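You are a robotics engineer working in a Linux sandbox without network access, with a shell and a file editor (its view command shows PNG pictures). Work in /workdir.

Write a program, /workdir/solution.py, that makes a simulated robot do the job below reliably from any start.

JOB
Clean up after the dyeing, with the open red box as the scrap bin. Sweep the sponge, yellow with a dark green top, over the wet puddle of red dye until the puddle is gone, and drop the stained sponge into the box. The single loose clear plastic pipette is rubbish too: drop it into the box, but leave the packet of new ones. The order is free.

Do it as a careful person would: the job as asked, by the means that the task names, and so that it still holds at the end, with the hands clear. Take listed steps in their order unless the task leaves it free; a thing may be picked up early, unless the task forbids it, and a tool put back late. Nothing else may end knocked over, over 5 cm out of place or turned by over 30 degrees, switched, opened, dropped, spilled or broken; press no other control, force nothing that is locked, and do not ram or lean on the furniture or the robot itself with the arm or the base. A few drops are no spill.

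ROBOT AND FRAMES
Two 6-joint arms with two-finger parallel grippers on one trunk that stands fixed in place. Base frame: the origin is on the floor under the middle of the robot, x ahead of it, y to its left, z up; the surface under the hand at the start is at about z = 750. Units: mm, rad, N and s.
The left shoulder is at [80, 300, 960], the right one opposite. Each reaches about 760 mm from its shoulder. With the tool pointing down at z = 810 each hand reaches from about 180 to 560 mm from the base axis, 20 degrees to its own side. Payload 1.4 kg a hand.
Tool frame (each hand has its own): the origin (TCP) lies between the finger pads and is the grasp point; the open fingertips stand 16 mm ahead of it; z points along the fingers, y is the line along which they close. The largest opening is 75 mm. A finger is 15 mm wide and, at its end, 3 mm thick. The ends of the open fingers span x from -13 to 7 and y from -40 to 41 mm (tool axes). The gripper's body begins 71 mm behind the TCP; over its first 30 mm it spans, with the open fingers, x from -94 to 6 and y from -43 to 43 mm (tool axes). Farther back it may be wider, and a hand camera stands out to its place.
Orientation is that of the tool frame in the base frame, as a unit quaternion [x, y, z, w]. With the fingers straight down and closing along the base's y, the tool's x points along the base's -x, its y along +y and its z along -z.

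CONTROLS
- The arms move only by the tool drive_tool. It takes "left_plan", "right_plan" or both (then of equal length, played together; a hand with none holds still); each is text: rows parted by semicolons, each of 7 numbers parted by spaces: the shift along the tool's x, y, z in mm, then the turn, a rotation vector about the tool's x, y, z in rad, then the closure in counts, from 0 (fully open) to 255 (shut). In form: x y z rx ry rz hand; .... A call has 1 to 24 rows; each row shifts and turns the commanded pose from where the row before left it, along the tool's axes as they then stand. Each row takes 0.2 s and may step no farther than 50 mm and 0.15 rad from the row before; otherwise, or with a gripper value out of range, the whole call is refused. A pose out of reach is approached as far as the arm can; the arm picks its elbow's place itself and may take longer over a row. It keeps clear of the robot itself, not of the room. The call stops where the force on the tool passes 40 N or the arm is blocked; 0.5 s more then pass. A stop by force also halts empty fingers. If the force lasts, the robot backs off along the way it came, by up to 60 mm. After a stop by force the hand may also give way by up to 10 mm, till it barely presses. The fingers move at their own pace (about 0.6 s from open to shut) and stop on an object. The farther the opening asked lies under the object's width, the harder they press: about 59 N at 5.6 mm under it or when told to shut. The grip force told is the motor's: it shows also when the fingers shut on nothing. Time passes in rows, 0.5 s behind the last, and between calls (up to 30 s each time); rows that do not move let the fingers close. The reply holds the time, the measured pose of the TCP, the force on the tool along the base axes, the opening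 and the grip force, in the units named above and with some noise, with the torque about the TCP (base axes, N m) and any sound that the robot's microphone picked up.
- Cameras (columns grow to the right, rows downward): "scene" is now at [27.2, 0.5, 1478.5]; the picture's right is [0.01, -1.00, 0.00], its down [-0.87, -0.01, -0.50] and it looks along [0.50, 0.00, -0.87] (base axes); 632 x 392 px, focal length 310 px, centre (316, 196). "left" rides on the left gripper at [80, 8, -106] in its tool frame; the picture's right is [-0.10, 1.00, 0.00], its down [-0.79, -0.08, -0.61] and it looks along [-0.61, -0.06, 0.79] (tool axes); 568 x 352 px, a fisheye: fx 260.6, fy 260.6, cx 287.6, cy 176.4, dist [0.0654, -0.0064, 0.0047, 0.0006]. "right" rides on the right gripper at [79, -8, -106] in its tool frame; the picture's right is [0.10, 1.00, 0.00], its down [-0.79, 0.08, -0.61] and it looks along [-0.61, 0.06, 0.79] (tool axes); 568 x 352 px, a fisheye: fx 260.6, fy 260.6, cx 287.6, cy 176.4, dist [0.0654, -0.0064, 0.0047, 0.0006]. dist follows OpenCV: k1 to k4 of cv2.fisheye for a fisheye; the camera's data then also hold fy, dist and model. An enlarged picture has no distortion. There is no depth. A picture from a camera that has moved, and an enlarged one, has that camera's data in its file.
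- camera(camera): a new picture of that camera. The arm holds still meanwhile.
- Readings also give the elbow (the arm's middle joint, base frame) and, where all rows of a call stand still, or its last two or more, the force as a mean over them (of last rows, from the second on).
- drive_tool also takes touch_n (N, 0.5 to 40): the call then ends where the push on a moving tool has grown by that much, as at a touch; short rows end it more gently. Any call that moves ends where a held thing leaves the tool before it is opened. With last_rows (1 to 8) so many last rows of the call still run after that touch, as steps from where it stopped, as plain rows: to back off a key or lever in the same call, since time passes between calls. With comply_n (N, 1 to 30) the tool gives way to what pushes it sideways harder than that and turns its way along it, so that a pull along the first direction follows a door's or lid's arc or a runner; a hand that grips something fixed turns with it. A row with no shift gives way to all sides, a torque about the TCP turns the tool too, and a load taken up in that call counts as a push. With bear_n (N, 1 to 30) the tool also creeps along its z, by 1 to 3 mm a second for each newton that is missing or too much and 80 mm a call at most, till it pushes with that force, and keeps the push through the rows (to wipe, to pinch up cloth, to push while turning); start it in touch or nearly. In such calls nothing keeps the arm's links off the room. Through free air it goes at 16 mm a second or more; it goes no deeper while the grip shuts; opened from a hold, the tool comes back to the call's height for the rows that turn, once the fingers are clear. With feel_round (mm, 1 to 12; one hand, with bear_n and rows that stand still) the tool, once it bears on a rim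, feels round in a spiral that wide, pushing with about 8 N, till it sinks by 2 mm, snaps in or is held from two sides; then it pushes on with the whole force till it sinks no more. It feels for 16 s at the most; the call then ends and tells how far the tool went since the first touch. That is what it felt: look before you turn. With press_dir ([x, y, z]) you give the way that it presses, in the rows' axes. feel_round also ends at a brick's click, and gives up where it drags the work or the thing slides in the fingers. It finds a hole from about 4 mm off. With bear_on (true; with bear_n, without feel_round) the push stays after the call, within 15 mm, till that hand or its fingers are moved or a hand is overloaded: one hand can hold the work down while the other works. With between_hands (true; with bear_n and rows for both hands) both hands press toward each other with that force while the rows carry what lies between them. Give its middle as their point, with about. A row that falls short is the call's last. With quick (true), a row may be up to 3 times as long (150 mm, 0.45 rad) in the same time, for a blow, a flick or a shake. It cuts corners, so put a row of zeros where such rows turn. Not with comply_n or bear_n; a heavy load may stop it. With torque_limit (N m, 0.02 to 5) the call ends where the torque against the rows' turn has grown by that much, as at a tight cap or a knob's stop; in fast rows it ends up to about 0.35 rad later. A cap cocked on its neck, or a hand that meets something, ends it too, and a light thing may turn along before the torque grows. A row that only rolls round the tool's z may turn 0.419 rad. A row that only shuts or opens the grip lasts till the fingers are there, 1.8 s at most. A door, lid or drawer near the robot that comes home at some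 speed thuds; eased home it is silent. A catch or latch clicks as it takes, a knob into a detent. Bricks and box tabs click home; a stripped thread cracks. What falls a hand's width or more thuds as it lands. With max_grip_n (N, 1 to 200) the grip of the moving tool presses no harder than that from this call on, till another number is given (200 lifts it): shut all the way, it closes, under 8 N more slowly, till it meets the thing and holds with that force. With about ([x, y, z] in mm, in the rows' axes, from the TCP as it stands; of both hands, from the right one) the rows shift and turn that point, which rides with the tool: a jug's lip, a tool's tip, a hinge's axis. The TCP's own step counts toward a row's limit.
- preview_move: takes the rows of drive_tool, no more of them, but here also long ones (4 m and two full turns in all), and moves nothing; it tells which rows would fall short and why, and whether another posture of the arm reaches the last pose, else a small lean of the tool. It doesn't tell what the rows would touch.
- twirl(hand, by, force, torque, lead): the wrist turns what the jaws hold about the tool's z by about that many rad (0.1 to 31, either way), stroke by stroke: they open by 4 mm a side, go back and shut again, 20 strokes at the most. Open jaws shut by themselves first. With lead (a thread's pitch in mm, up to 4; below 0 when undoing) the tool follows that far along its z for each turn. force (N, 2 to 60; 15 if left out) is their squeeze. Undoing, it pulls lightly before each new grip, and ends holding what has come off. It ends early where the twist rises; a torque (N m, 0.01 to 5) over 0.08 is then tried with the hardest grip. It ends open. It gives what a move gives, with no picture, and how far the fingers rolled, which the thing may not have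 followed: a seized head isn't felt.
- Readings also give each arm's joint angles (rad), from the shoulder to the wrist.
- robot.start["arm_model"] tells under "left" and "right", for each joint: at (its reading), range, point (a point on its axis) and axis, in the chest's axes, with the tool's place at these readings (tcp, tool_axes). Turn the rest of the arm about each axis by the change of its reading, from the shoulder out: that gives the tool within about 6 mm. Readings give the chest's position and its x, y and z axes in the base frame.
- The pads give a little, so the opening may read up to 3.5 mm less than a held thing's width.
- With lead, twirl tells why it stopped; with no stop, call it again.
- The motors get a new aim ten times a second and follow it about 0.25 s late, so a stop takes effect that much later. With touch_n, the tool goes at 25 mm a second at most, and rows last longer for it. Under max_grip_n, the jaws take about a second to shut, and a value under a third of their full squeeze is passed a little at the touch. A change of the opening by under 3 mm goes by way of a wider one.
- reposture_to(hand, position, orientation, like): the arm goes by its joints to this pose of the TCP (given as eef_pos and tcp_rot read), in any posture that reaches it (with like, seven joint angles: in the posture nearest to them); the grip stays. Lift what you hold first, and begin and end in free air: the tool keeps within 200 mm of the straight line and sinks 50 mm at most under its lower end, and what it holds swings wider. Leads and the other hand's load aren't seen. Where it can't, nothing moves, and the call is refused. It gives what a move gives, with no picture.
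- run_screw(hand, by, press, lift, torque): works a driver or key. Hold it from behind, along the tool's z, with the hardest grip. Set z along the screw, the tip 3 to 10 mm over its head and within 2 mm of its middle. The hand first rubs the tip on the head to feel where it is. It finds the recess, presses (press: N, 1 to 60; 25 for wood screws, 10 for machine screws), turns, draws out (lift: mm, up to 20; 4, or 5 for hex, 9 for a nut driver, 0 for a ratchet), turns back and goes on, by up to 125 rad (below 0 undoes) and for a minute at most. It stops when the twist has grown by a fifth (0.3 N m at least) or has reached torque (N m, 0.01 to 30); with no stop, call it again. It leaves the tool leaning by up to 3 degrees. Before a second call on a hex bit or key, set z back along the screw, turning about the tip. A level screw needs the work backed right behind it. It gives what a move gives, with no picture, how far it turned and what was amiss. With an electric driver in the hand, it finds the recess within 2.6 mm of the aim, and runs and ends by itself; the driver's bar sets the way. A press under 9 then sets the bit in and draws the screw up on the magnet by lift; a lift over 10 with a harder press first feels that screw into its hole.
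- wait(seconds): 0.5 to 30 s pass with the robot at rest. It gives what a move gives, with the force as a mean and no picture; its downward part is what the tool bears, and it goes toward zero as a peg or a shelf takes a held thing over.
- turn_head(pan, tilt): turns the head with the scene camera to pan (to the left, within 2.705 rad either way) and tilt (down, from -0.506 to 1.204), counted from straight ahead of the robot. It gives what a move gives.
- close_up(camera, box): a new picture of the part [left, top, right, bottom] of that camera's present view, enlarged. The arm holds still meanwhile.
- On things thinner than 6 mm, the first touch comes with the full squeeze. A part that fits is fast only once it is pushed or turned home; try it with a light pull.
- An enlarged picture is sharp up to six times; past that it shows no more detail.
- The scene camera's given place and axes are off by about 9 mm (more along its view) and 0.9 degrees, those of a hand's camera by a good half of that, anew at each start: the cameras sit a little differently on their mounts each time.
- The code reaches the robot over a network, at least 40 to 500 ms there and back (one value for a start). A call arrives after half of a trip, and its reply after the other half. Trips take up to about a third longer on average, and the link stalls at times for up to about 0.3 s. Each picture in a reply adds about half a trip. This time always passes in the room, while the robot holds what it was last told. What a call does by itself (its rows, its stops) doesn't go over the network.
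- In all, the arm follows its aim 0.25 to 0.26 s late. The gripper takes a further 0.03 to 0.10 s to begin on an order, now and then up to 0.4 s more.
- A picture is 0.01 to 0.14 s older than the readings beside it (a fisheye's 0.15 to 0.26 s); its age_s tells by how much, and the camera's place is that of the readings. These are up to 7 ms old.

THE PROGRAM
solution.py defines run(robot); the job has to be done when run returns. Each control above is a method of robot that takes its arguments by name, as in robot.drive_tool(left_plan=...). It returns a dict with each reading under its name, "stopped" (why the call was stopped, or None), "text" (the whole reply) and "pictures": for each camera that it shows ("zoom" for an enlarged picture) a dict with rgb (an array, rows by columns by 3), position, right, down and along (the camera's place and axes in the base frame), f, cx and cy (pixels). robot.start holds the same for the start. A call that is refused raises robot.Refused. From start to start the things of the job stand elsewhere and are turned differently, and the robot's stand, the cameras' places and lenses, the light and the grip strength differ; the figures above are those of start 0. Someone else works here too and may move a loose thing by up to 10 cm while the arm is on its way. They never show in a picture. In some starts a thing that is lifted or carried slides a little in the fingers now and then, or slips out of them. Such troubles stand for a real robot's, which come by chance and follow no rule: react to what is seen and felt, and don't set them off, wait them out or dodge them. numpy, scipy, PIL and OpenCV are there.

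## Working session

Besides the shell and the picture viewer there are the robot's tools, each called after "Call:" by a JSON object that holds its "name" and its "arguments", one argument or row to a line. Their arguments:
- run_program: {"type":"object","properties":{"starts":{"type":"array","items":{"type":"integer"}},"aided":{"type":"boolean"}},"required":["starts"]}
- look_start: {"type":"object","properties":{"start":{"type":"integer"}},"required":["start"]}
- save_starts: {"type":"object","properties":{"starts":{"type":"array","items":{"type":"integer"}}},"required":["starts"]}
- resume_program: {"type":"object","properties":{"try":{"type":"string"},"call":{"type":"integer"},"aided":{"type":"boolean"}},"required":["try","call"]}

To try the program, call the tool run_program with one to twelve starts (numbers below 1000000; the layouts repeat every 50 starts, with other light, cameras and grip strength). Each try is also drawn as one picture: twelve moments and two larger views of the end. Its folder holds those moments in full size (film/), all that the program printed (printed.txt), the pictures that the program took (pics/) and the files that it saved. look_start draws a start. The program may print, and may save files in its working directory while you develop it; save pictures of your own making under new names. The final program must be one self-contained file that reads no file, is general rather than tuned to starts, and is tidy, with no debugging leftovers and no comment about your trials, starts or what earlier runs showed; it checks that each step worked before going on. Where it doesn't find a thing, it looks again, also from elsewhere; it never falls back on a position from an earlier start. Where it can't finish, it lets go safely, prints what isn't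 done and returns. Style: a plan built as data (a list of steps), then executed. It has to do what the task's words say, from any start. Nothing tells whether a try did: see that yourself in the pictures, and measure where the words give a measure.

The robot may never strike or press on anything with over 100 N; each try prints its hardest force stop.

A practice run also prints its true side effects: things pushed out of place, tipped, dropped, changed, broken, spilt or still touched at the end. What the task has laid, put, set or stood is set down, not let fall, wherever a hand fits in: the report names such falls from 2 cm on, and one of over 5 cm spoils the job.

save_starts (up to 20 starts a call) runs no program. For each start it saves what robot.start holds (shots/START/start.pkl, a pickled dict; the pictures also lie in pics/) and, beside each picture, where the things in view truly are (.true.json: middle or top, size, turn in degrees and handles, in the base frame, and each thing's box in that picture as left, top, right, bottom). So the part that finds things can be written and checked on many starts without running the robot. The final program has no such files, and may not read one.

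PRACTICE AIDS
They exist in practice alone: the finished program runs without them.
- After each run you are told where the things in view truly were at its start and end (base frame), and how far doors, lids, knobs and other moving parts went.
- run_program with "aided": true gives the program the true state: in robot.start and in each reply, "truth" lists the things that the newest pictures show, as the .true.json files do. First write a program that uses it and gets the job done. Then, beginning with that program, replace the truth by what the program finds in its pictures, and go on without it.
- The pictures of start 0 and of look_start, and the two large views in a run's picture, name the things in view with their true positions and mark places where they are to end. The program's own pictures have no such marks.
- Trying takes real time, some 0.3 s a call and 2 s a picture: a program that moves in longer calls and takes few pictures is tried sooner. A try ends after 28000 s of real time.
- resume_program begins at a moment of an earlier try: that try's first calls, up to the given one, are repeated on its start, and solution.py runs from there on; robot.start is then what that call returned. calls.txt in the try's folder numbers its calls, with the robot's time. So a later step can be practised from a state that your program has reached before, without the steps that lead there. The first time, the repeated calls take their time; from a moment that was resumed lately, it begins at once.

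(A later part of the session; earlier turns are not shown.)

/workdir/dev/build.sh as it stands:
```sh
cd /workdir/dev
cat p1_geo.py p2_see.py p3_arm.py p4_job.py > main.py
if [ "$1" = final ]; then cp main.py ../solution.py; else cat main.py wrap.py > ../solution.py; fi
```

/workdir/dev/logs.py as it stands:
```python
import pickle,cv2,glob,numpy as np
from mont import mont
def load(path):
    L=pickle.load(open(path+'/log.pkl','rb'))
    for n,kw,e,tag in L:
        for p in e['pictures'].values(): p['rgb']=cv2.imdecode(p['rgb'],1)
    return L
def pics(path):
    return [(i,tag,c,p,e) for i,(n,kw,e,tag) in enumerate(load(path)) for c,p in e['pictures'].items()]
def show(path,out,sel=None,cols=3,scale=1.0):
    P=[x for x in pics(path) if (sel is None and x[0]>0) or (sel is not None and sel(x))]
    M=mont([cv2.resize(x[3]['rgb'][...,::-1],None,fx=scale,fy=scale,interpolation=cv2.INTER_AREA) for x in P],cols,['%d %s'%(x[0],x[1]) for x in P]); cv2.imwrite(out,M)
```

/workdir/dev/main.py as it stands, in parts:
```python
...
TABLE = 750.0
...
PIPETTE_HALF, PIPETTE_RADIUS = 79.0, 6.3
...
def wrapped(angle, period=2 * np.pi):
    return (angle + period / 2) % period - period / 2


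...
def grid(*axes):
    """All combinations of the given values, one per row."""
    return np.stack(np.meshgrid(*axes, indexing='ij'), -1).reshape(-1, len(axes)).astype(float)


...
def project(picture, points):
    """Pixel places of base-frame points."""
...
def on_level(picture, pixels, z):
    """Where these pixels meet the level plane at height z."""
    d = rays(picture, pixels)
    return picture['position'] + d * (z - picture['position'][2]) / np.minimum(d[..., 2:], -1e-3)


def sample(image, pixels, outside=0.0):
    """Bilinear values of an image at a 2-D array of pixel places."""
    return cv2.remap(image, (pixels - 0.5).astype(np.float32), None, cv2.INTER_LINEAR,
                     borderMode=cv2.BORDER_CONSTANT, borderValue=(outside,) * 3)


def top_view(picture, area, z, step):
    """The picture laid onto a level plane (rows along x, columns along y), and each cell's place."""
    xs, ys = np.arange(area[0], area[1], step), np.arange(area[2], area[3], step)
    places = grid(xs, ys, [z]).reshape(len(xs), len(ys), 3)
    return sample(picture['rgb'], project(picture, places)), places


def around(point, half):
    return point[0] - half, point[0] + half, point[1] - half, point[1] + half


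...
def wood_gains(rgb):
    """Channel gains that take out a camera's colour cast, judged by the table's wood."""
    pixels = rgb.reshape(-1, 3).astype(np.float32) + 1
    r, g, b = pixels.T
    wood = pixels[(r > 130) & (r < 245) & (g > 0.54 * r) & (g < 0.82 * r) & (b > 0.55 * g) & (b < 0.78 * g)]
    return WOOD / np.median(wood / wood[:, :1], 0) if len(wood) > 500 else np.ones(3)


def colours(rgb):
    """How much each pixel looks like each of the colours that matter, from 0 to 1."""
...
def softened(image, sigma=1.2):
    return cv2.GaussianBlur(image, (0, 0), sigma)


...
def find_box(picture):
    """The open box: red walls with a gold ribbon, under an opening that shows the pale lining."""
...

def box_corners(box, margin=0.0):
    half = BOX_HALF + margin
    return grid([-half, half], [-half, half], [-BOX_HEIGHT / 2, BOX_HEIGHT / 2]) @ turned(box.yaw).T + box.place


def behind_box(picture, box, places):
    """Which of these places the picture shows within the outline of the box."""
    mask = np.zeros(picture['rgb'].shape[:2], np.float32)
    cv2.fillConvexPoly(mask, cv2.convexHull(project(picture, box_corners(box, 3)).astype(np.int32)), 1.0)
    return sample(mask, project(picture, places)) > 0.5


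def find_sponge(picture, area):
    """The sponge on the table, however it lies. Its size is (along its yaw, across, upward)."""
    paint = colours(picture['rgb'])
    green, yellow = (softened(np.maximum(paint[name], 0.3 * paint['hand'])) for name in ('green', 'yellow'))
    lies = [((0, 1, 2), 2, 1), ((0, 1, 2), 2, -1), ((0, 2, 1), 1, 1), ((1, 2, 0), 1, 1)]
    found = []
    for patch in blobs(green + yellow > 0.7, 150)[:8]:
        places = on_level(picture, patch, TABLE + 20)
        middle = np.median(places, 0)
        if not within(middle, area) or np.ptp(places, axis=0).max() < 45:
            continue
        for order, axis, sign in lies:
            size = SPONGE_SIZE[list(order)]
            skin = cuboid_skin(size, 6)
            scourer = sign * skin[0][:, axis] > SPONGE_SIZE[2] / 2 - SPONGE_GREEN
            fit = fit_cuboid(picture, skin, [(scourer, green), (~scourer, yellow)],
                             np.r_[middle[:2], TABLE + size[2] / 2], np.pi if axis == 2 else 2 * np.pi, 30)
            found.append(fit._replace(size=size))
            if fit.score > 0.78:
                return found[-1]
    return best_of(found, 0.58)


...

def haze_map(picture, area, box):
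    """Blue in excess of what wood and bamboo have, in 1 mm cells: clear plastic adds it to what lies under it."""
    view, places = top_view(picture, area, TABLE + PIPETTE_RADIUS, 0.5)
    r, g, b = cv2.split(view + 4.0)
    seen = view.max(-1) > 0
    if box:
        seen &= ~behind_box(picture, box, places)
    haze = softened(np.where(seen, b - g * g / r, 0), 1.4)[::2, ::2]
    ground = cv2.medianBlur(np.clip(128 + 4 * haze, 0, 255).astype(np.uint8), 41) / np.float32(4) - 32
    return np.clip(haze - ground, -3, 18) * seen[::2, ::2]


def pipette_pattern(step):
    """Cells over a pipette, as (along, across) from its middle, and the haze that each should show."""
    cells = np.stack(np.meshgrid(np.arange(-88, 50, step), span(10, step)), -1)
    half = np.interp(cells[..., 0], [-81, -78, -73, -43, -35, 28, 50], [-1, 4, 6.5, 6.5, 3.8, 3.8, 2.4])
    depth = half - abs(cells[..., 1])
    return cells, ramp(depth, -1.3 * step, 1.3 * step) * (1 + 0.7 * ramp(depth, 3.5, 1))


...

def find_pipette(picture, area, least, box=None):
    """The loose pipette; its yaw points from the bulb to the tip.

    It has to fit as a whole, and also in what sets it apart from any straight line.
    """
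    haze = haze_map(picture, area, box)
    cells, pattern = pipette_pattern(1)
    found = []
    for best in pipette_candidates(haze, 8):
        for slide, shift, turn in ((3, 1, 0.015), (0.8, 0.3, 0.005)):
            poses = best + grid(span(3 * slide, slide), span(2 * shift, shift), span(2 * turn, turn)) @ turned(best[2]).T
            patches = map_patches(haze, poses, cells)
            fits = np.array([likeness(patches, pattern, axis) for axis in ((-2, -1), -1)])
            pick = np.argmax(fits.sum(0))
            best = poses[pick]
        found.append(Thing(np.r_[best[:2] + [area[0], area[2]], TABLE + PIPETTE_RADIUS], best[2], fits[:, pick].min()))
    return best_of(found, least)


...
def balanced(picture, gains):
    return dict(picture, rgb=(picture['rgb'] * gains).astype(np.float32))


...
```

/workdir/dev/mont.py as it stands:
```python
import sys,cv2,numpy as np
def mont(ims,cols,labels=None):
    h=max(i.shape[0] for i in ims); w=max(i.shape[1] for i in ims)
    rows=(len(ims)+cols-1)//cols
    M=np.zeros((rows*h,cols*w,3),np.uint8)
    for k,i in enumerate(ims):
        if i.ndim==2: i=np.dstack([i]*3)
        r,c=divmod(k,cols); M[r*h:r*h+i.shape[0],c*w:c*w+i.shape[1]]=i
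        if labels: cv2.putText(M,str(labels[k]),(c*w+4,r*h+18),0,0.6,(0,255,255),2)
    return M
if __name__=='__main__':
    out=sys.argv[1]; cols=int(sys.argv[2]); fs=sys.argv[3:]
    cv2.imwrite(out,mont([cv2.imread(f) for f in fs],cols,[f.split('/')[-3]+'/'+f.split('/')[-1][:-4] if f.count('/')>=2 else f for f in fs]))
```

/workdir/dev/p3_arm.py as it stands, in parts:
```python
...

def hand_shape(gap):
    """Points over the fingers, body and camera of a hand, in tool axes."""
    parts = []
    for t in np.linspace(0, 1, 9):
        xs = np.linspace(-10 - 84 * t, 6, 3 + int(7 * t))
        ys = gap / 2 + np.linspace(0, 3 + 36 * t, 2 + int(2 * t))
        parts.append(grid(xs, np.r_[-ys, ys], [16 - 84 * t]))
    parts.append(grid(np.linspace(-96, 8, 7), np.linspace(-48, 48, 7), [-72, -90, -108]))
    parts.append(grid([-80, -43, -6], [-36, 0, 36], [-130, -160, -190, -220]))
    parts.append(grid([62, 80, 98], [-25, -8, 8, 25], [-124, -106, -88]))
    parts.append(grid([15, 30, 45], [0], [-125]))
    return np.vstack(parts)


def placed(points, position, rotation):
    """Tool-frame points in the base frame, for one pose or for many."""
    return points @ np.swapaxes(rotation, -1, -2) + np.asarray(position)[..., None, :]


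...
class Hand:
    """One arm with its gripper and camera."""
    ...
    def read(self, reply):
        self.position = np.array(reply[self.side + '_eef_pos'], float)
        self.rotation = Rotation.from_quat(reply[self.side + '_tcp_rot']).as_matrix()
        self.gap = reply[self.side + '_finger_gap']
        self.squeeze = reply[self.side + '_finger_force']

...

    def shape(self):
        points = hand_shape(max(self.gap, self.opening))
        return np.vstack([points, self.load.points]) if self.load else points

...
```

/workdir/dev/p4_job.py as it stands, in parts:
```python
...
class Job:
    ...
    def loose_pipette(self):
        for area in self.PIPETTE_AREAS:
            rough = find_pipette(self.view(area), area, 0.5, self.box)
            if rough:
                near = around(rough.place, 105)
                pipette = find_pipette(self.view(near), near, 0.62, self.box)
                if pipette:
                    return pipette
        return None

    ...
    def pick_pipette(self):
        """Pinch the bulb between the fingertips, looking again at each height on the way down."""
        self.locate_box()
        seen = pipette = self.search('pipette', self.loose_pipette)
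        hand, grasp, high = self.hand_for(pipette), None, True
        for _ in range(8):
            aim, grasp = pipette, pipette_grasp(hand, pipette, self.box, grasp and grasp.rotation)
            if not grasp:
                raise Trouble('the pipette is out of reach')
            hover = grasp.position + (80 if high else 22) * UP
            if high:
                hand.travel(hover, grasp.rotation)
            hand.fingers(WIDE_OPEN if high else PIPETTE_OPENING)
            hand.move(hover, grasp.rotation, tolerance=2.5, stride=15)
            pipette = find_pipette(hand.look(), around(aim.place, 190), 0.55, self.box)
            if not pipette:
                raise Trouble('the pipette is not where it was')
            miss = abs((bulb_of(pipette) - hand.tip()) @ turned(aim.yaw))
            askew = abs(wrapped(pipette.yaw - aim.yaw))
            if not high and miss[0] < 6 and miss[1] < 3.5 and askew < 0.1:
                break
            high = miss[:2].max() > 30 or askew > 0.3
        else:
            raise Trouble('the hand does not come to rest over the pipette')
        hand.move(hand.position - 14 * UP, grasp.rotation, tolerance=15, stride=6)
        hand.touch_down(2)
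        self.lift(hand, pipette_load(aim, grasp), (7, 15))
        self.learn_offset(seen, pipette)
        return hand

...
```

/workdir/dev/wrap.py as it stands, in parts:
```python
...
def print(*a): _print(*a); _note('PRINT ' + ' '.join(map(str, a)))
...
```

```bash
cd /workdir/runs; cut -c1-150 008_start0/trace.txt; echo; cut -c1-150 008_start9/trace.txt | awk '{ if ($1<95 || $1>185) print }' | head -90
```

```text
4 t4 camera_shift [-5.9  4.2  3.7]
6 t7 camera_shift [-3.5  4.5 12.6]
7 t7 find_box [ 584.6 -111.1  798.5] yaw 15 s 0.890 
7 t7 PRINT find the box: done
8 t7 find_box [ 584.6 -111.   798.5] yaw 15 s 0.891 
9 t7 find_pipette [488.  267.6 756.3] yaw 32 s 0.898 
10 t7 find_pipette [487.8 267.9 756.3] yaw 33 s 0.940 
10 t7 plan_grasp [431. 228. 762.] z[ 0.38  0.49 -0.78] x[-0.76 -0.31 -0.57]
10 t7 plan_grasp [436. 234. 767.] z[ 0.09  0.06 -0.99] x[-0.84 -0.54 -0.1 ]
10 t7 plan_grasp [436. 234. 767.] z[ 0.09  0.06 -0.99] x[-0.84 -0.54 -0.1 ]
14 t15 find_pipette [496.1 257.5 756.3] yaw 36 s 0.842 
14 t15 plan_grasp [446. 221. 767.] z[ 0.08  0.06 -0.99] x[-0.81 -0.58 -0.1 ]
20 t21 find_pipette [493.4 260.  756.3] yaw 36 s 0.829 
20 t21 plan_grasp [443. 224. 767.] z[ 0.09  0.06 -0.99] x[-0.81 -0.58 -0.1 ]
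23 t24 find_pipette [495.1 262.5 756.3] yaw 36 s 0.788 
29 t35 plan_drop [556. -98. 866.] z[ 0.56 -0.44 -0.71] x[-0.65  0.31 -0.7 ]
32 t40 find_box [ 591.9 -117.6  798.5] yaw 14 s 0.800 
33 t41 LET GO pipette at [555. -98. 867.] gap 11.6 planned pts [ 603. -124.  897.]
35 t41    truth pipette [605.0, -123.0, 885.0] gift box [591.0, -107.0, 798.0]
42 t52 find_box [ 591.9 -115.8  798.5] yaw 15 s 0.892 
43 t52 find_pipette None
44 t52 find_pipette None
45 t52 find_pipette None
45 t52 PRINT drop the pipette into the box: done
45 t52 PRINT move the hands clear: done
46 t52 find_puddle [ 439.  -187.5  750. ] yaw 0 s 1205.000 33.5
47 t52 find_box [ 591.2 -114.9  798.5] yaw 16 s 0.892 
48 t52 find_sponge [352.4   5.9 766. ] yaw -3 s 0.975 [90. 60. 32.]
48 t52 plan_grasp [345.   6. 777.] z[ 0.36 -0.02 -0.93] x[-0.93  0.05 -0.36]
54 t66 find_sponge [353.8  11.2 766. ] yaw -4 s 0.935 [90. 60. 32.]
54 t66 plan_grasp [346.  12. 777.] z[ 0.36 -0.03 -0.93] x[-0.93  0.07 -0.36]
56 t67 find_sponge [353.6  13.5 766. ] yaw -5 s 0.930 [90. 60. 32.]
61 t76 find_box None
63 t82 find_box [ 593.  -108.1  798.5] yaw 15 s 0.890 
63 t82 plan_wipe [ 433. -182.  777.] z[ 0.34  0.11 -0.93] x[-0.89 -0.28 -0.36]
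77 t119 find_stain [ 507.2 -169.9  750. ] yaw 0 s 0.045 33.5
78 t119 find_box [ 593.  -109.5  798.5] yaw 14 s 0.908 
78 t119 plan_wipe [ 500. -172.  777.] z[ 0.34  0.1  -0.93] x[-0.9  -0.26 -0.36]
94 t158 find_stain [ 453.3 -171.4  750. ] yaw 0 s 0.008 33.5
95 t158 find_box [650.2 -76.4 798.5] yaw 23 s 0.883 
96 t158 find_box [650.3 -76.3 798.5] yaw 24 s 0.869 
96 t158 plan_wipe [ 433. -182.  777.] z[ 0.34  0.11 -0.93] x[-0.89 -0.28 -0.36]
110 t196 find_stain [ 449.9 -171.7  750. ] yaw 0 s 0.007 33.5
110 t196 PRINT wipe up the puddle: done
110 t196 plan_drop [641. -80. 850.] z[ 0.6   0.39 -0.7 ] x[-0.49 -0.51 -0.71]
113 t202 find_box [649.1 -76.3 798.5] yaw 23 s 0.769 
115 t205 LET GO sponge at [640. -77. 849.] gap 23.2 planned pts [650. -70. 842.]
117 t205    truth sponge [654.0, -68.0, 838.0] gift box [648.0, -76.0, 798.0]
123 t215 find_box [652.5 -77.4 798.5] yaw 22 s 0.713 
124 t215 find_sponge None
125 t215 find_sponge None
125 t215 PRINT drop the sponge into the box: done
125 t215 PRINT move the hands clear: done

4 t4 camera_shift [ 3.  -0.2 -4.9]
6 t8 camera_shift None
8 t9 camera_shift None
10 t12 camera_shift None
12 t13 find_box [ 761.6 -120.   798.5] yaw 55 s 0.764 
12 t13 PRINT find the box: done
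13 t13 find_box [ 761.4 -120.1  798.5] yaw 55 s 0.764 
14 t13 find_pipette [606.3 220.8 756.3] yaw 34 s 0.894 
15 t13 find_pipette [606.4 221.  756.3] yaw 34 s 0.938 
15 t13 plan_grasp None
15 t13 plan_grasp [553. 185. 766.] z[ 0.21  0.14 -0.97] x[-0.8  -0.54 -0.26]
15 t13 plan_grasp [553. 185. 766.] z[ 0.21  0.14 -0.97] x[-0.8  -0.54 -0.26]
19 t24 find_pipette [596.6 208.9 756.3] yaw 32 s 0.848 
19 t24 plan_grasp [542. 175. 766.] z[ 0.22  0.14 -0.97] x[-0.82 -0.51 -0.26]
25 t30 find_pipette [595.  206.3 756.3] yaw 32 s 0.802 
31 t42 plan_drop None
33 t46 find_box [ 749.9 -134.7  798.5] yaw 55 s 0.765 
34 t46 plan_set_down [459. -28. 766.] z[ 0.25 -0.07 -0.97] x[-0.93  0.25 -0.26]
39 t59 LET GO pipette at [459. -29. 771.] gap 11.7 planned pts [521. -45. 761.]
41 t59    truth pipette [518.0, -33.0, 757.0] gift box [749.0, -130.0, 798.0]
47 t71 find_box [ 749.9 -134.7  798.5] yaw 55 s 0.766 
48 t71 find_pipette None
49 t71 find_pipette [520.5 -39.8 756.3] yaw 346 s 0.819 
50 t71 find_pipette [520.6 -39.6 756.3] yaw 346 s 0.864 
50 t71 plan_grasp [461. -25. 767.] z[ 0.1  -0.02 -0.99] x[-0.97  0.23 -0.1 ]
50 t71 plan_grasp [461. -25. 767.] z[ 0.1  -0.02 -0.99] x[-0.97  0.23 -0.1 ]
56 t85 find_pipette [519.1 -21.9 756.3] yaw 344 s 0.656 
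56 t85 plan_grasp [459.  -4. 766.] z[ 0.15 -0.04 -0.99] x[-0.95  0.28 -0.16]
62 t92 find_pipette [514.5 -23.7 756.3] yaw 345 s 0.586 
62 t92 plan_grasp [454.  -7. 766.] z[ 0.15 -0.04 -0.99] x[-0.95  0.26 -0.16]
68 t98 find_pipette None
68 t98 PRINT drop the pipette into the box: the pipette is not where it was
71 t106 find_box [ 750.  -134.8  798.5] yaw 55 s 0.764 
72 t106 find_pipette None
73 t106 find_pipette [520.5 -39.8 756.3] yaw 346 s 0.826 
74 t106 find_pipette [520.6 -39.6 756.3] yaw 346 s 0.855 
74 t106 plan_grasp [461. -25. 767.] z[ 0.1  -0.02 -0.99] x[-0.97  0.23 -0.1 ]
74 t106 plan_grasp [461. -25. 767.] z[ 0.1  -0.02 -0.99] x[-0.97  0.23 -0.1 ]
78 t117 find_pipette [394.3  71.8 756.3] yaw 270 s 0.682 
78 t117 plan_grasp [394. 122. 765.] z[ 0.    0.41 -0.91] x[-0.   -0.91 -0.41]
83 t128 find_pipette None
83 t128 PRINT drop the pipette into the box: the pipette is not where it was
87 t137 find_box [ 750.2 -134.8  798.5] yaw 55 s 0.762 
88 t137 find_pipette None
89 t137 find_pipette [520.5 -39.8 756.3] yaw 346 s 0.815 
90 t137 find_pipette [520.6 -39.6 756.3] yaw 346 s 0.859 
90 t137 plan_grasp [461. -25. 767.] z[ 0.1  -0.02 -0.99] x[-0.97  0.23 -0.1 ]
90 t137 plan_grasp [461. -25. 767.] z[ 0.1  -0.02 -0.99] x[-0.97  0.23 -0.1 ]
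195 t352 find_stain [ 544.8 -221.   750. ] yaw 0 s 0.004 32.0
196 t352 find_box [ 749.3 -120.6  798.5] yaw 56 s 0.805 
196 t352 plan_wipe [ 537. -222.  777.] z[ 0.35  0.06 -0.93] x[-0.92 -0.15 -0.36]
210 t392 find_stain [ 544.8 -221.   750. ] yaw 0 s 0.004 32.0
210 t392 PRINT wipe up the puddle: done
210 t392 plan_drop [ 742. -124.  893.] z[ 0.88  0.23 -0.42] x[-0.41 -0.11 -0.91]
213 t399 find_box [ 751.  -123.   798.5] yaw 54 s 0.714 
214 t401 LET GO sponge at [ 742. -124.  895.] gap 23.7 planned pts [ 755. -121.  893.]
216 t401    truth sponge [758.0, -123.0, 872.0] gift box [749.0, -130.0, 798.0]
222 t411 find_box None
225 t413 find_box None
228 t416 find_box None
228 t416 PRINT drop the sponge into the box: the box is not to be seen
231 t418 find_box None
234 t420 find_box None
237 t423 find_box None
237 t423 PRINT drop the sponge into the box: the box is not to be seen
240 t425 find_box None
243 t427 find_box None
246 t430 find_box None
246 t430 PRINT drop the sponge into the box: the box is not to be seen
249 t432 find_box None
252 t434 find_box None
255 t437 find_box None
255 t437 PRINT drop the sponge into the box: the box is not to be seen
258 t439 find_box None
261 t441 find_box None
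264 t443 find_box None
264 t443 PRINT drop the sponge into the box: the box is not to be seen
264 t443 PRINT drop the sponge into the box: NOT DONE
264 t443 PRINT move the hands clear: done
```

View /workdir/runs/008_start0/film.png

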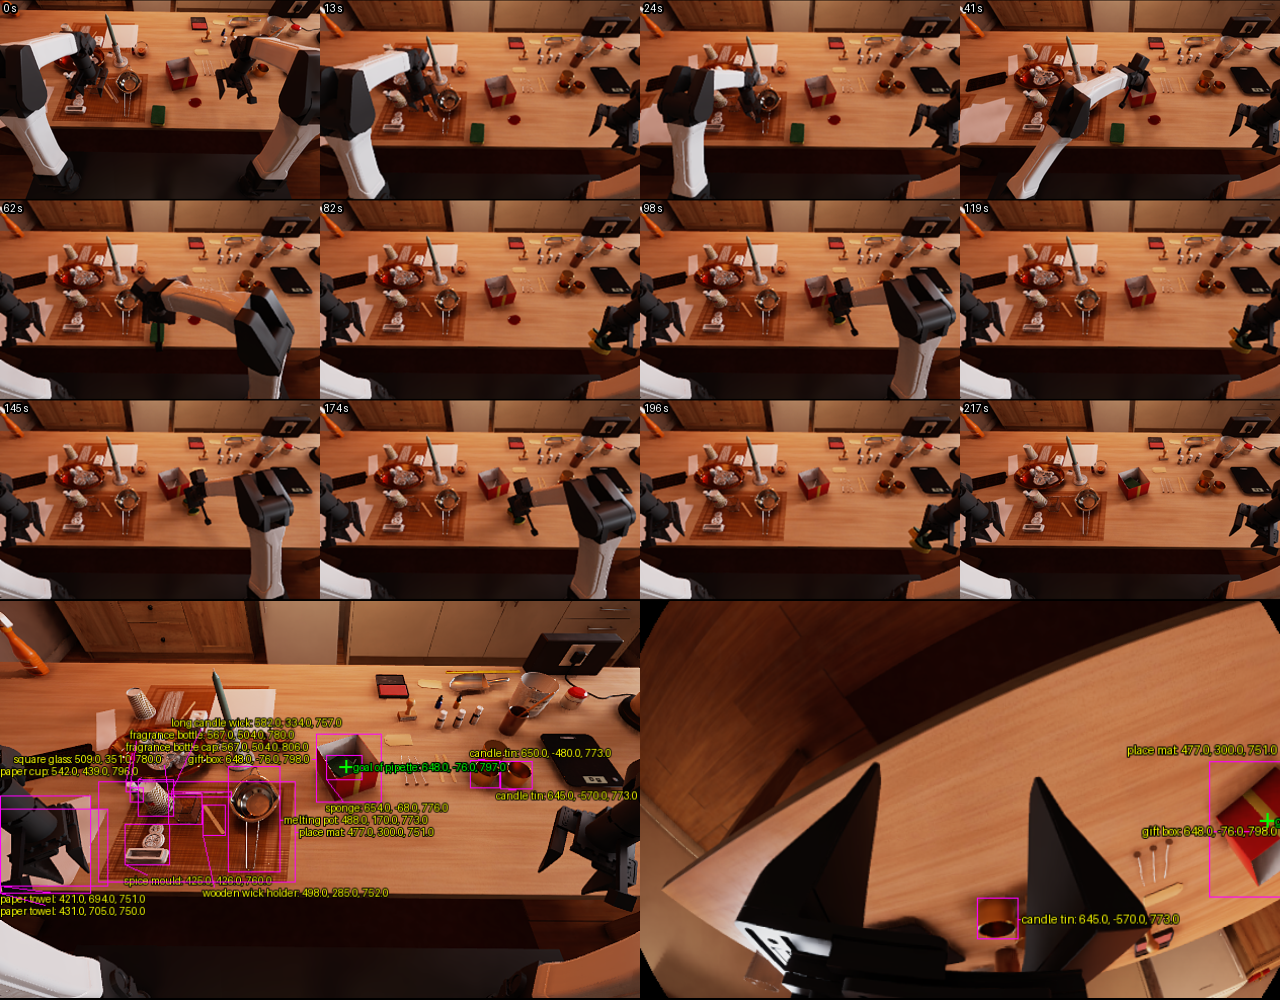

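```bash
cd /workdir/dev; cat > t1.py <<'E'
from logs import *
from main import *
ims=[];lab=[]
L=load('../runs/008_start0'); g=wood_gains(L[0][2]['pictures']['scene']['rgb'])
for i in (46,77,94,110):
    p=balanced(L[i][2]['pictures']['zoom'],g); v,_=top_view(p,around([433,-182],100),750,0.7)
    r,gg,b=cv2.split(softened(v,2)+6); d=np.log(r*b/(gg*gg))
    ims+=[np.clip(v[...,::-1],0,255).astype(np.uint8),np.clip(128+(d-np.median(d))*1000,0,255).astype(np.uint8)]; lab+=[i,i]
cv2.imwrite('out/a.png',mont(ims,4,lab))
L=load('../runs/008_start9'); g=wood_gains(L[0][2]['pictures']['right']['rgb']); print(g)
ims=[];lab=[]
for i in (6,56,62,68):
    p=L[i][2]['pictures']['right']; ims.append(p['rgb'][...,::-1]); lab.append(i)
for i in (56,62):
    p=balanced(L[i][2]['pictures']['right'],g); h=haze_map(p,around([500,-30],130),None); ims.append(cv2.resize(np.clip(60+h*15,0,255).astype(np.uint8),(352,352))); lab.append(i)
cv2.imwrite('out/b.png',mont(ims,3,lab))
E
python t1.py
```

```text
[1.         1.1650435  1.06526318]
```

View /workdir/dev/out/a.png

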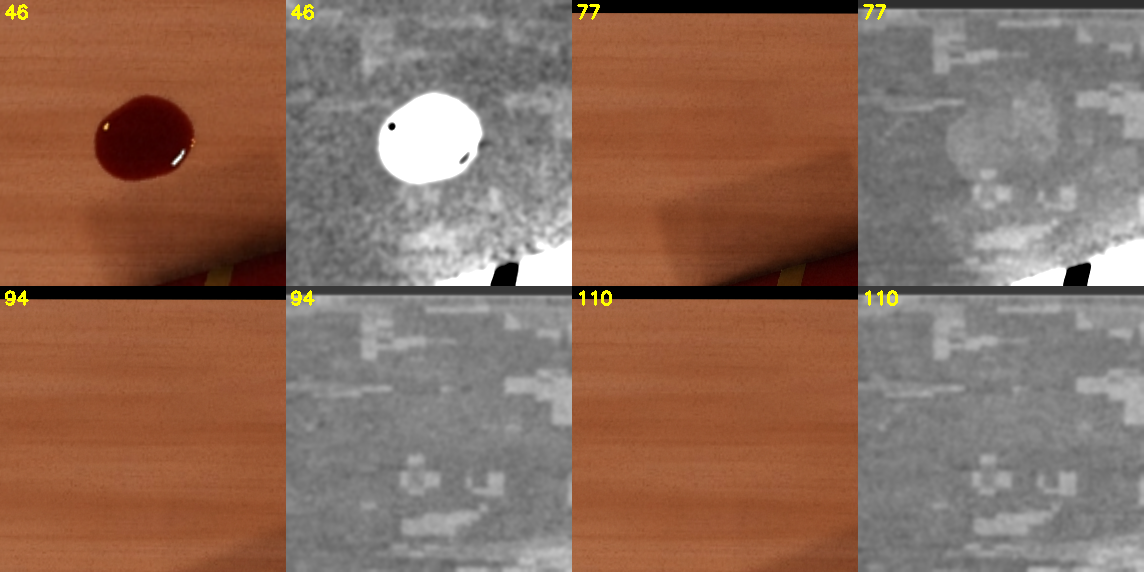

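View /workdir/dev/out/b.png

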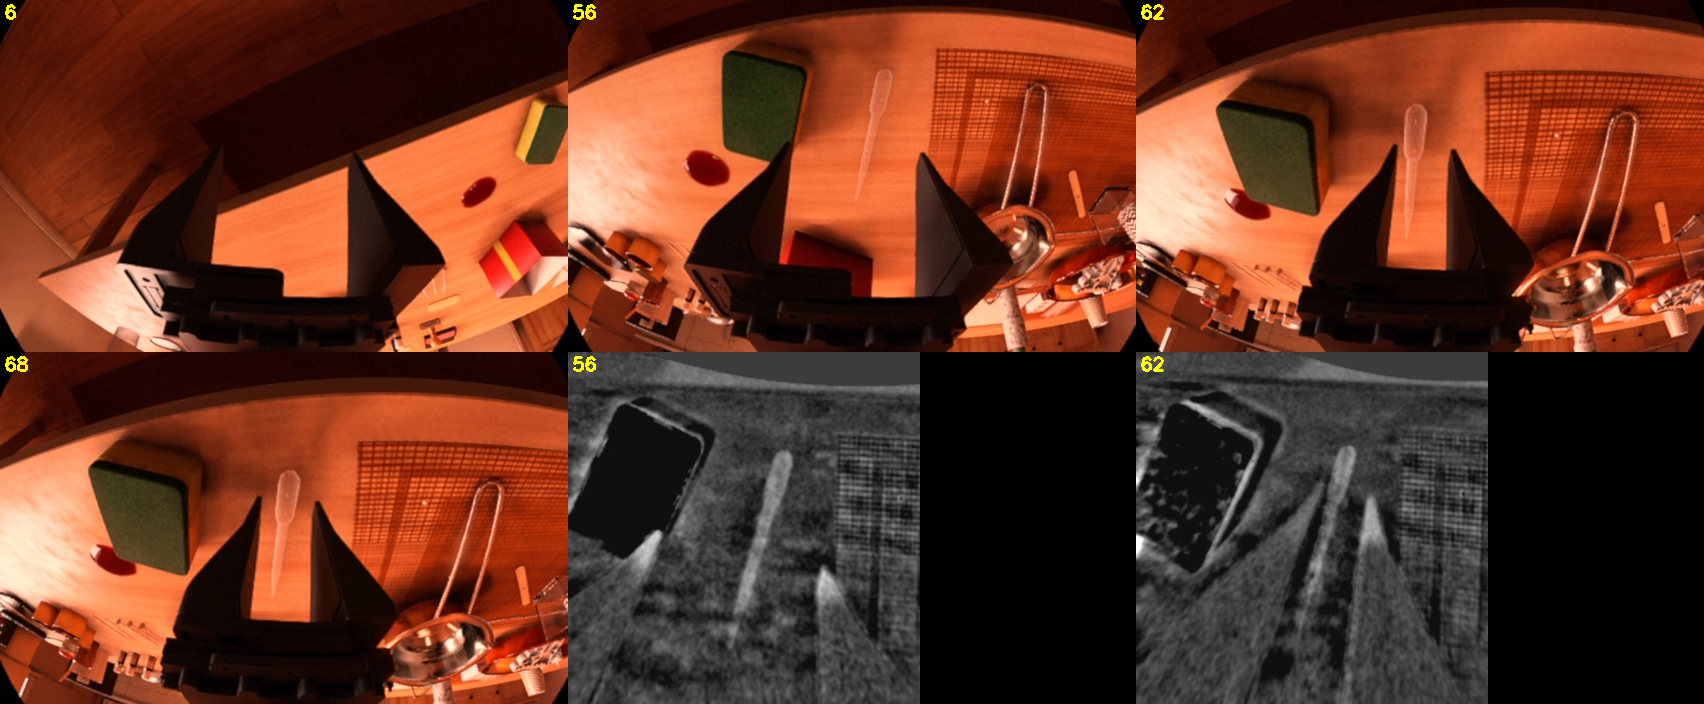

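```bash
cd /workdir/dev; cat > t1.py <<'E'
from logs import *
from main import *
L=load('../runs/008_start9'); g=wood_gains(L[0][2]['pictures']['right']['rgb'])
ims=[];lab=[]
for i in (0,6):
    p=balanced(L[i][2]['pictures']['right'],g); ims.append((colours(p['rgb'])['hand']*255).astype(np.uint8)); lab.append(i)
ims.append(L[0][2]['pictures']['right']['rgb'][...,::-1]); lab.append(0)
raw=L[62][2]['pictures']['right']['rgb']; print(raw[200,260:300:3]); print(raw[120,260:300:3])
for i in (56,62,68):
    p=balanced(L[i][2]['pictures']['right'],g); v,_=top_view(p,around([500,-30],100),756,0.5); r,gg,b=cv2.split(softened(v,1.4)+4)
    for h in (b-gg*gg/r, b-0.667*gg, b-gg*np.minimum(gg/r,0.66)):
        h=h-np.median(h); ims.append(np.clip(80+h*10,0,255).astype(np.uint8)[:352]); lab.append(i)
cv2.imwrite('out/b.png',cv2.resize(mont(ims,3,lab),None,fx=.75,fy=.75,interpolation=cv2.INTER_AREA))
E
python t1.py
```

```text
[[242 110  58]
 [239 107  55]
 [234 104  53]
 [255 145 102]
 [243 126  84]
 [236 117  75]
 [222 100  54]
 [225  96  47]
 [232 100  49]
 [234 101  50]
 [237 102  50]
 [236 100  48]
 [239 106  53]
 [243 106  55]]
[[125  44  19]
 [129  47  23]
 [131  47  21]
 [198 108  78]
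 [185  92  62]
 [177  83  53]
 [173  81  50]
 [165  74  45]
 [173  82  53]
 [185  96  67]
 [213 121  89]
 [138  51  22]
 [142  54  24]
 [146  56  24]]
```

View /workdir/dev/out/b.png

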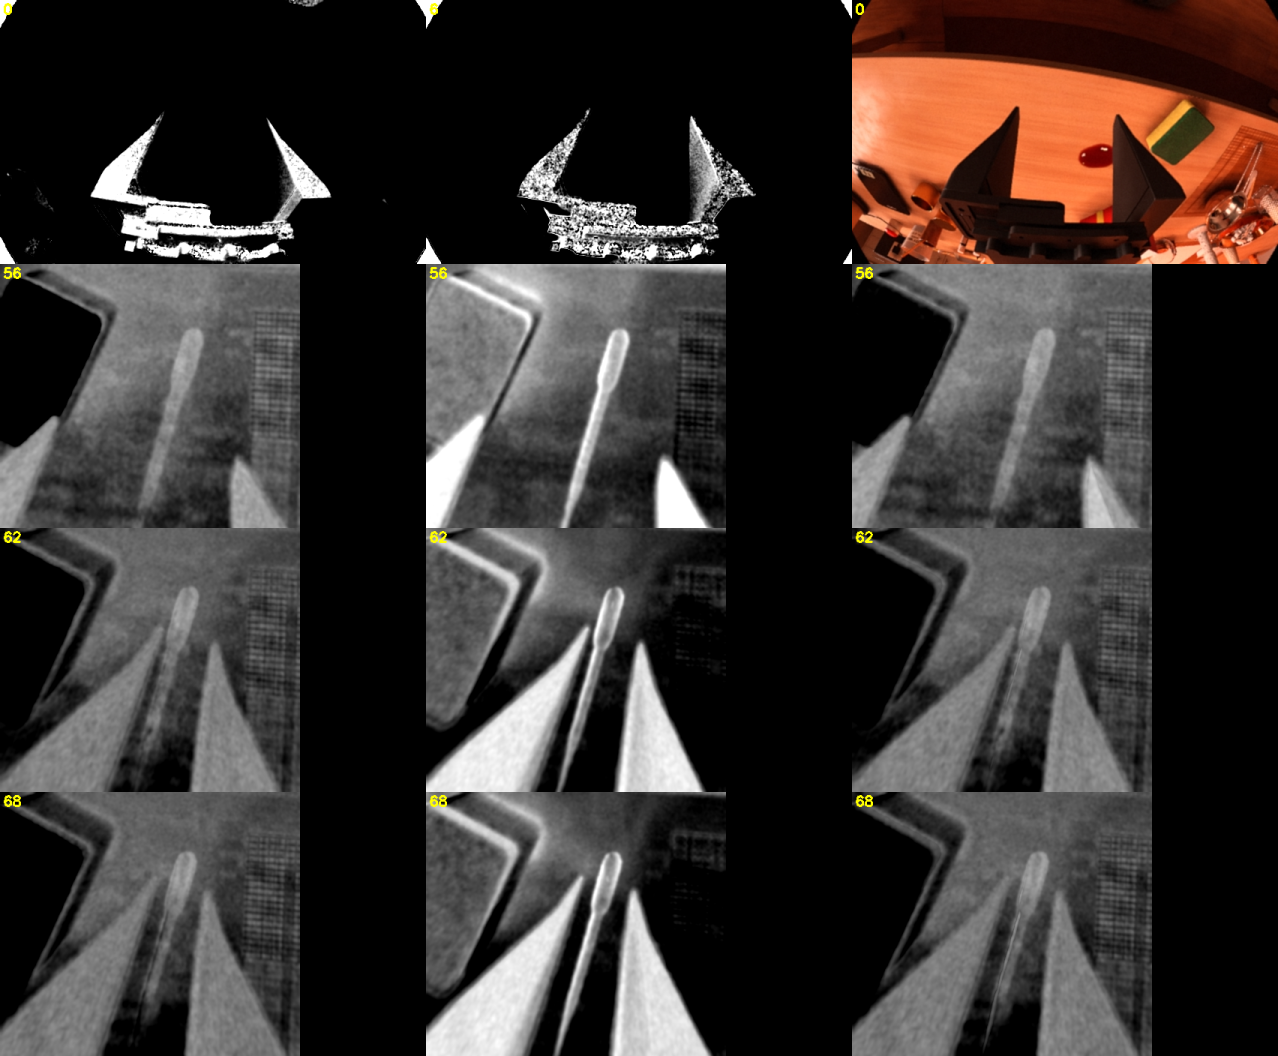

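```bash
cd /workdir/dev; python - <<'E'
s=open('p2_see.py').read()
a=s.index('def behind_box'); b=s.index('def find_sponge')
s=s[:a]+'''def behind(picture, bodies, places):
    """Which of these places the picture shows within the outline of a body, each given by its points."""
    mask = np.zeros(picture['rgb'].shape[:2], np.float32)
    for points in bodies:
        pixels = np.clip(project(picture, points), -20000, 20000)
        cv2.fillConvexPoly(mask, cv2.convexHull(pixels.astype(np.int32)), 1.0)
    return sample(mask, project(picture, places)) > 0.5


def behind_box(picture, box, places):
    return behind(picture, [box_corners(box, 3)], places)


'''+s[b:]
a=s.index('def haze_map'); b=s.index('def pipette_pattern')
s=s[:a]+'''def haze_map(picture, area, bodies):
    """Blue in excess of what wood and bamboo have, in 1 mm cells: clear plastic adds it to what lies under it."""
    view, places = top_view(picture, area, TABLE + PIPETTE_RADIUS, 0.5)
    r, g, b = cv2.split(view + 4.0)
    seen = (view.max(-1) > 0) & ~behind(picture, bodies, places)
    haze = b - g * 0.667 * (g / r / 0.66) ** EXPO
    haze = softened(np.where(seen, haze - np.median(haze[seen]), 0), 1.4)[::2, ::2]
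    ground = cv2.medianBlur(np.clip(128 + 4 * haze, 0, 255).astype(np.uint8), 41) / np.float32(4) - 32
    return np.clip(haze - ground, -3, 18) * seen[::2, ::2]
EXPO=1

'''+s[b:]
s=s.replace("def find_pipette(picture, area, least, box=None):","def find_pipette(picture, area, least, bodies):").replace("haze_map(picture, area, box)\n    cells","haze_map(picture, area, bodies)\n    cells")
s=s.replace("def box_corners(box, margin=0.0):","def box_corners(box, margin=3.0):").replace("box_corners(box, 3)","box_corners(box)")
open('p2_see.py','w').write(s)
s=open('p3_arm.py').read()
a=s.index('def hand_shape'); b=s.index("    parts.append(grid(np.linspace(-96")
s=s[:a]+'''def finger_shape(gap, side):
    """Points over one finger, in tool axes."""
    return np.vstack([grid(np.linspace(-10 - 84 * t, 6, 3 + int(7 * t)),
                           side * (gap / 2 + np.linspace(0, 3 + 36 * t, 2 + int(2 * t))), [16 - 84 * t])
                      for t in np.linspace(0, 1, 9)])


def hand_shape(gap):
    """Points over the fingers, body and camera of a hand, in tool axes."""
    parts = [finger_shape(gap, -1), finger_shape(gap, 1)]
'''+s[b:]
s=s.replace('''    def shape(self):
''','''    def finger_outlines(self):
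        """The two fingers in the base frame, made a little thicker than they are."""
        return [placed(np.vstack([finger_shape(self.gap + more, side) for more in (-4, 4)]) + [0, 0, 2],
                       self.position, self.rotation) for side in (-1, 1)]

    def shape(self):
''')
open('p3_arm.py','w').write(s)
s=open('p4_job.py').read()
s=s.replace("area, 0.5, self.box)","area, 0.5, [box_corners(self.box)])").replace("near, 0.62, self.box)","near, 0.62, [box_corners(self.box)])")
s=s.replace("around(aim.place, 190), 0.55, self.box)","around(aim.place, 190), 0.55,\n                                   [box_corners(self.box), *hand.finger_outlines()])")
open('p4_job.py','w').write(s)
E
sh build.sh; cat > ds.py <<'E'
from logs import *
from main import *
import glob,pickle,re,types
D=[]
for path in sorted(glob.glob('../runs/*')):
    try: L=load(path)
    except Exception as e: continue
    G={c:wood_gains(p['rgb']) for c,p in L[0][2]['pictures'].items()}
    st={}; sh={}
    try:
        m=[l for l in open(path+'/trace.txt') if 'camera_shift' in l]
        for l in m:
            i=int(l.split()[0]); v=re.findall(r'-?\d+\.\d*',l.split('camera_shift')[1])
            if v: sh[L[i][1]['camera']]=np.array(v,float)
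    except Exception as e: pass
    for i,(n,kw,e,tag) in enumerate(L):
        if 'left_eef_pos' in e: st=e
        for c,p in e['pictures'].items():
            cam=kw.get('camera',c)
            t=[x for x in e.get('truth',[]) if x['name']=='pipette']
            fo=[]
            if cam!='scene':
                h=types.SimpleNamespace(position=np.array(st[cam+'_eef_pos']),rotation=Rotation.from_quat(st[cam+'_tcp_rot']).as_matrix(),gap=st[cam+'_finger_gap'])
                fo=Hand.finger_outlines(h)
                if cam in sh: p['position']=p['position']+h.rotation@sh[cam]
            D.append(dict(run=path[8:],i=i,tag=tag,cam=cam,c=c,p=p,g=G[cam],t=t[0] if t else None,fo=fo))
D=[d for d in D if (d['c']=='zoom' or (d['cam']!='scene' and d['i']>0)) and (d['run']<'007' or 'pipette' in d['tag'])]
seen=set(); E=[]
for d in D:
    k=(d['run'],d['cam'],round(d['p']['f']),tuple(np.round(np.array(d['p']['position'])/4)),round(d['p']['cx']/5),str(d['t'] and d['t']['centre']))
    if k not in seen: seen.add(k); E.append(d)
print(len(E))
pickle.dump(E,open('out/ds.pkl','wb'))
E
python ds.py; cat > t_pip.py <<'E'
from logs import *
import main,sys
from main import *
import pickle,time
from multiprocessing import Pool
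cv2.setNumThreads(1)
D=pickle.load(open('out/ds.pkl','rb'))
def f(a):
    k,main.EXPO=a
    d=D[k]; p=balanced(d['p'],d['g']); t=time.time()
    c=on_level(p,np.array(p['rgb'].shape[1::-1])/2,756)
    c=np.clip(c,[400,-200,0],[700,400,999])
    tp=np.array(d['t']['centre']) if d['t'] else None
    if d['cam']!='scene' and tp is not None and np.linalg.norm((tp-c)[:2])<200: c=tp
    b=find_box(p) if d['cam']=='scene' else None
    r=find_pipette(p,around(c,250 if d['cam']=='scene' else 170),0,d['fo']+([box_corners(b)] if b else []))
    return '%s %d %s f%d'%(d['run'],d['i'],d['cam'],p['f']),r,tp,d['t']
if __name__=='__main__':
  for e in map(float,sys.argv[1:]):
    R=Pool(2).map(f,[(k,e) for k in range(len(D))])
    pos=[];neg=[]
    for n,r,tp,t in R:
        if not r: continue
        (pos if tp is not None and np.linalg.norm((r.place-tp)[:2])<32 and abs(wrapped(r.yaw-np.radians(t['yaw'])))<.3 else neg).append((round(float(r.score),2),n,str(r.place[:2].round()),round(float(np.degrees(r.yaw)))))
    print(e,'POS',len(pos),np.median([p[0] for p in pos])); [print('  ',*p) for p in sorted(pos)[:6]]
    print('NEG'); [print('  ',*p) for p in sorted(neg,key=lambda p:-p[0])[:5]]
E
time python t_pip.py 1 0.5 0
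```

```text
115
1.0 POS 37 0.88
   0.55 008_start9 68 right f260 [516. -23.] 346
   0.56 008_start9 62 right f260 [514. -23.] 345
   0.62 008_start9 56 right f260 [519. -22.] 344
   0.77 007_start0 116 scene f929 [408. -72.] 28
   0.8 004_start0 23 left f260 [492. 256.] 35
   0.8 008_start9 47 scene f686 [532. -25.] 346
NEG
   0.7 008_start9 78 right f260 [395.  58.] 269
   0.61 008_start9 97 right f260 [399.  58.] 269
   0.61 008_start9 136 right f260 [398.  58.] 269
   0.59 008_start9 101 right f260 [389.  28.] 84
   0.56 004_start0 28 left f260 [593. 316.] 211
0.5 POS 41 0.87
   0.78 007_start0 116 scene f929 [408. -72.] 28
   0.82 008_start9 136 right f260 [520. -22.] 344
   0.83 008_start9 101 right f260 [515. -24.] 344
   0.83 008_start9 56 right f260 [519. -22.] 344
   0.83 008_start9 68 right f260 [516. -26.] 344
   0.83 008_start9 78 right f260 [518. -23.] 344
NEG
   0.57 007_start0 50 left f260 [571. 476.] 93
   0.57 007_start0 119 scene f2898 [809. 267.] 11
   0.55 004_start0 28 left f260 [593. 316.] 210
   0.54 005_start12 5 scene f629 [519.  84.] 2
   0.54 005_start2 5 scene f628 [418.  57.] 177
0.0 POS 41 0.87
   0.78 007_start0 116 scene f929 [408. -72.] 28
   0.8 008_start9 68 right f260 [515. -26.] 344
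   0.82 004_start0 23 left f260 [492. 256.] 35
   0.83 004_start0 13 left f260 [494. 248.] 35
   0.83 007_start0 15 left f260 [495. 258.] 35
   0.83 008_start0 14 left f260 [496. 257.] 36
NEG
   0.64 008_start0 44 scene f857 [275.  68.] 268
   0.57 007_start0 50 left f260 [571. 476.] 93
   0.57 008_start0 43 scene f888 [406. 187.] 186
   0.55 004_start0 28 left f260 [592. 315.] 210
   0.55 005_start12 5 scene f629 [519.  83.] 2
real	3m51.646s
user	6m53.362s
sys	0m16.758s
```

```bash
cd /workdir/dev; cat > t1.py <<'E'
from logs import *
from main import *
ims=[];lab=[]
for r,ii in (('008_start9',(12,222)),('008_start0',(123,))):
  L=load('../runs/'+r); g=wood_gains(L[0][2]['pictures']['scene']['rgb']); print(g)
  for i in ii:
    p=balanced(L[i][2]['pictures']['zoom'],g); c=project(p,np.array([749,-130,800.] if r[-1]=='9' else [648,-76,800.])).astype(int)
    sl=(slice(max(0,c[1]-75),c[1]+75),slice(c[0]-90,c[0]+90)); pa=colours(p['rgb'])
    for im in (np.clip(p['rgb'][...,::-1],0,255), np.dstack([pa['lining'],pa['green'],pa['red']])*255, np.dstack([pa['hand'],pa['yellow'],pa['wood']])*255):
        ims.append(cv2.resize(im[sl].astype(np.uint8),None,fx=2,fy=2)); lab.append(i)
cv2.imwrite('out/b.png',mont(ims,3,lab))
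E
python t1.py
```

```text
[1.         1.02457144 1.04666665]
[1.         1.05932778 1.13069766]
```

View /workdir/dev/out/b.png

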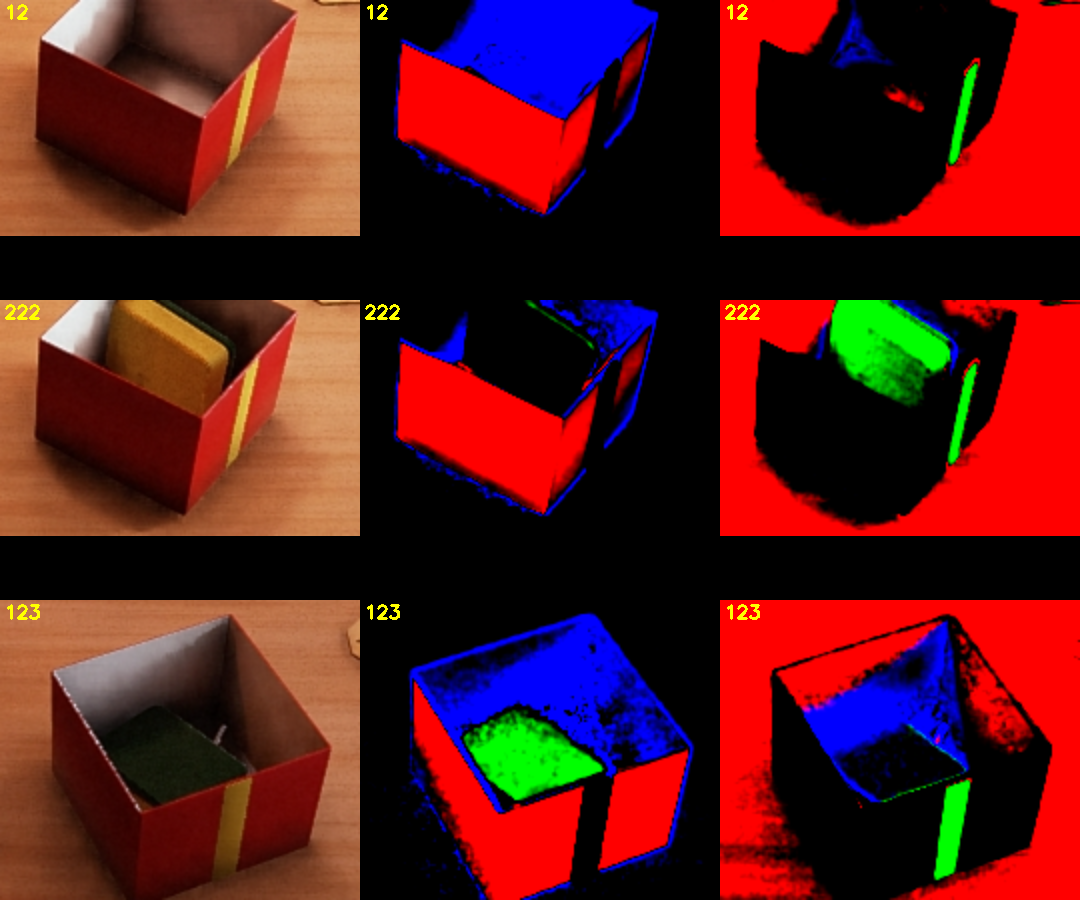

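```bash
cd /workdir/dev; grep -n "EXPO" p2_see.py; sed -n '/^def find_stain/,/^def haze_map/p' p2_see.py | head -30; sed -n '/^def plan_wipe/,/^def plan_set_down/p' p4_job.py; ls ../runs
```

```text
181:    haze = b - g * 0.667 * (g / r / 0.66) ** EXPO
185:EXPO=1
def find_stain(picture, puddle, box):
    """What is left of the puddle: its reddest spot, scored by how far it differs from clean wood."""
    view, places = top_view(picture, around(puddle.place, puddle.size + 55), TABLE, 1.0)
    r, g, b = cv2.split(softened(view, 1.5) + 6.0)
    dye = np.where(g < 0.3 * r, 0.3, np.log(r * b / (g * g)))
    paint = colours(view)
    table = (paint['wood'] + ramp(g / r, 0.5, 0.44) * ramp(r, 40, 60) > 0.5) & ~behind_box(picture, box, places)
    table = cv2.erode(table.astype(np.uint8), np.ones((7, 7))) > 0
    distance = np.linalg.norm((places - puddle.place)[..., :2], axis=-1)
    spot, surround = table & (distance < puddle.size - 6), table & (distance > puddle.size + 15)
    if spot.sum() < 0.7 * (distance < puddle.size - 6).sum() or surround.sum() < 2000:
        return None
    dye = np.where(table, dye - np.median(dye[surround]), 0).astype(np.float32)
    patches = np.where(distance < puddle.size + 40, softened(dye, 4), 0)
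    film, patch = dye[spot].mean(), patches.max() - 0.03
    if film >= patch:
        return puddle._replace(score=float(film))
    return puddle._replace(place=places[patches > 0.7 * patches.max()].mean(0), score=float(patch))


def haze_map(picture, area, bodies):
def plan_wipe(hand, spot, box):
    """The pose with the sponge flat on this spot from which strokes to both sides are free."""
    yaws = hand.arm.bearing(spot) + np.radians(span(100, 10))
    rotations = tool_rotation(yaws, hand.load.grasp.pitch)
    outline = hand.load.points @ np.swapaxes(rotations, 1, 2)
    positions = spot - np.c_[outline.mean(1)[:, :2], outline.min(1)[:, 2]]
    slack, clearance = [], []
    for along, across in grid([-LANE, LANE], [-STROKE, 0, STROKE]):
        ends = positions + along * heading(yaws) + across * rotations[..., 1]
        slack.append(hand.arm.slack(ends, rotations))
        clearance.append(box_clearance(box, placed(hand.shape(), ends, rotations)))
    slack, clearance = np.min(slack, 0), np.min(clearance, 0)
    cost = 10 * abs(yaws - hand.arm.bearing(spot)) + 0.6 * lacking(slack, 30) + 1.5 * lacking(clearance, 30)
    best = np.argmin(np.where(slack > -10, cost, np.inf))
    if slack[best] <= -10:
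        raise Trouble('the puddle is out of reach')
    return Choice(positions[best], rotations[best])


def plan_set_down(giver, taker, picture, box):
003_start0
004_start0
005_start12
005_start13
005_start2
005_start20
005_start22
005_start9
006_start0
007_start0
008_start0
008_start9
```

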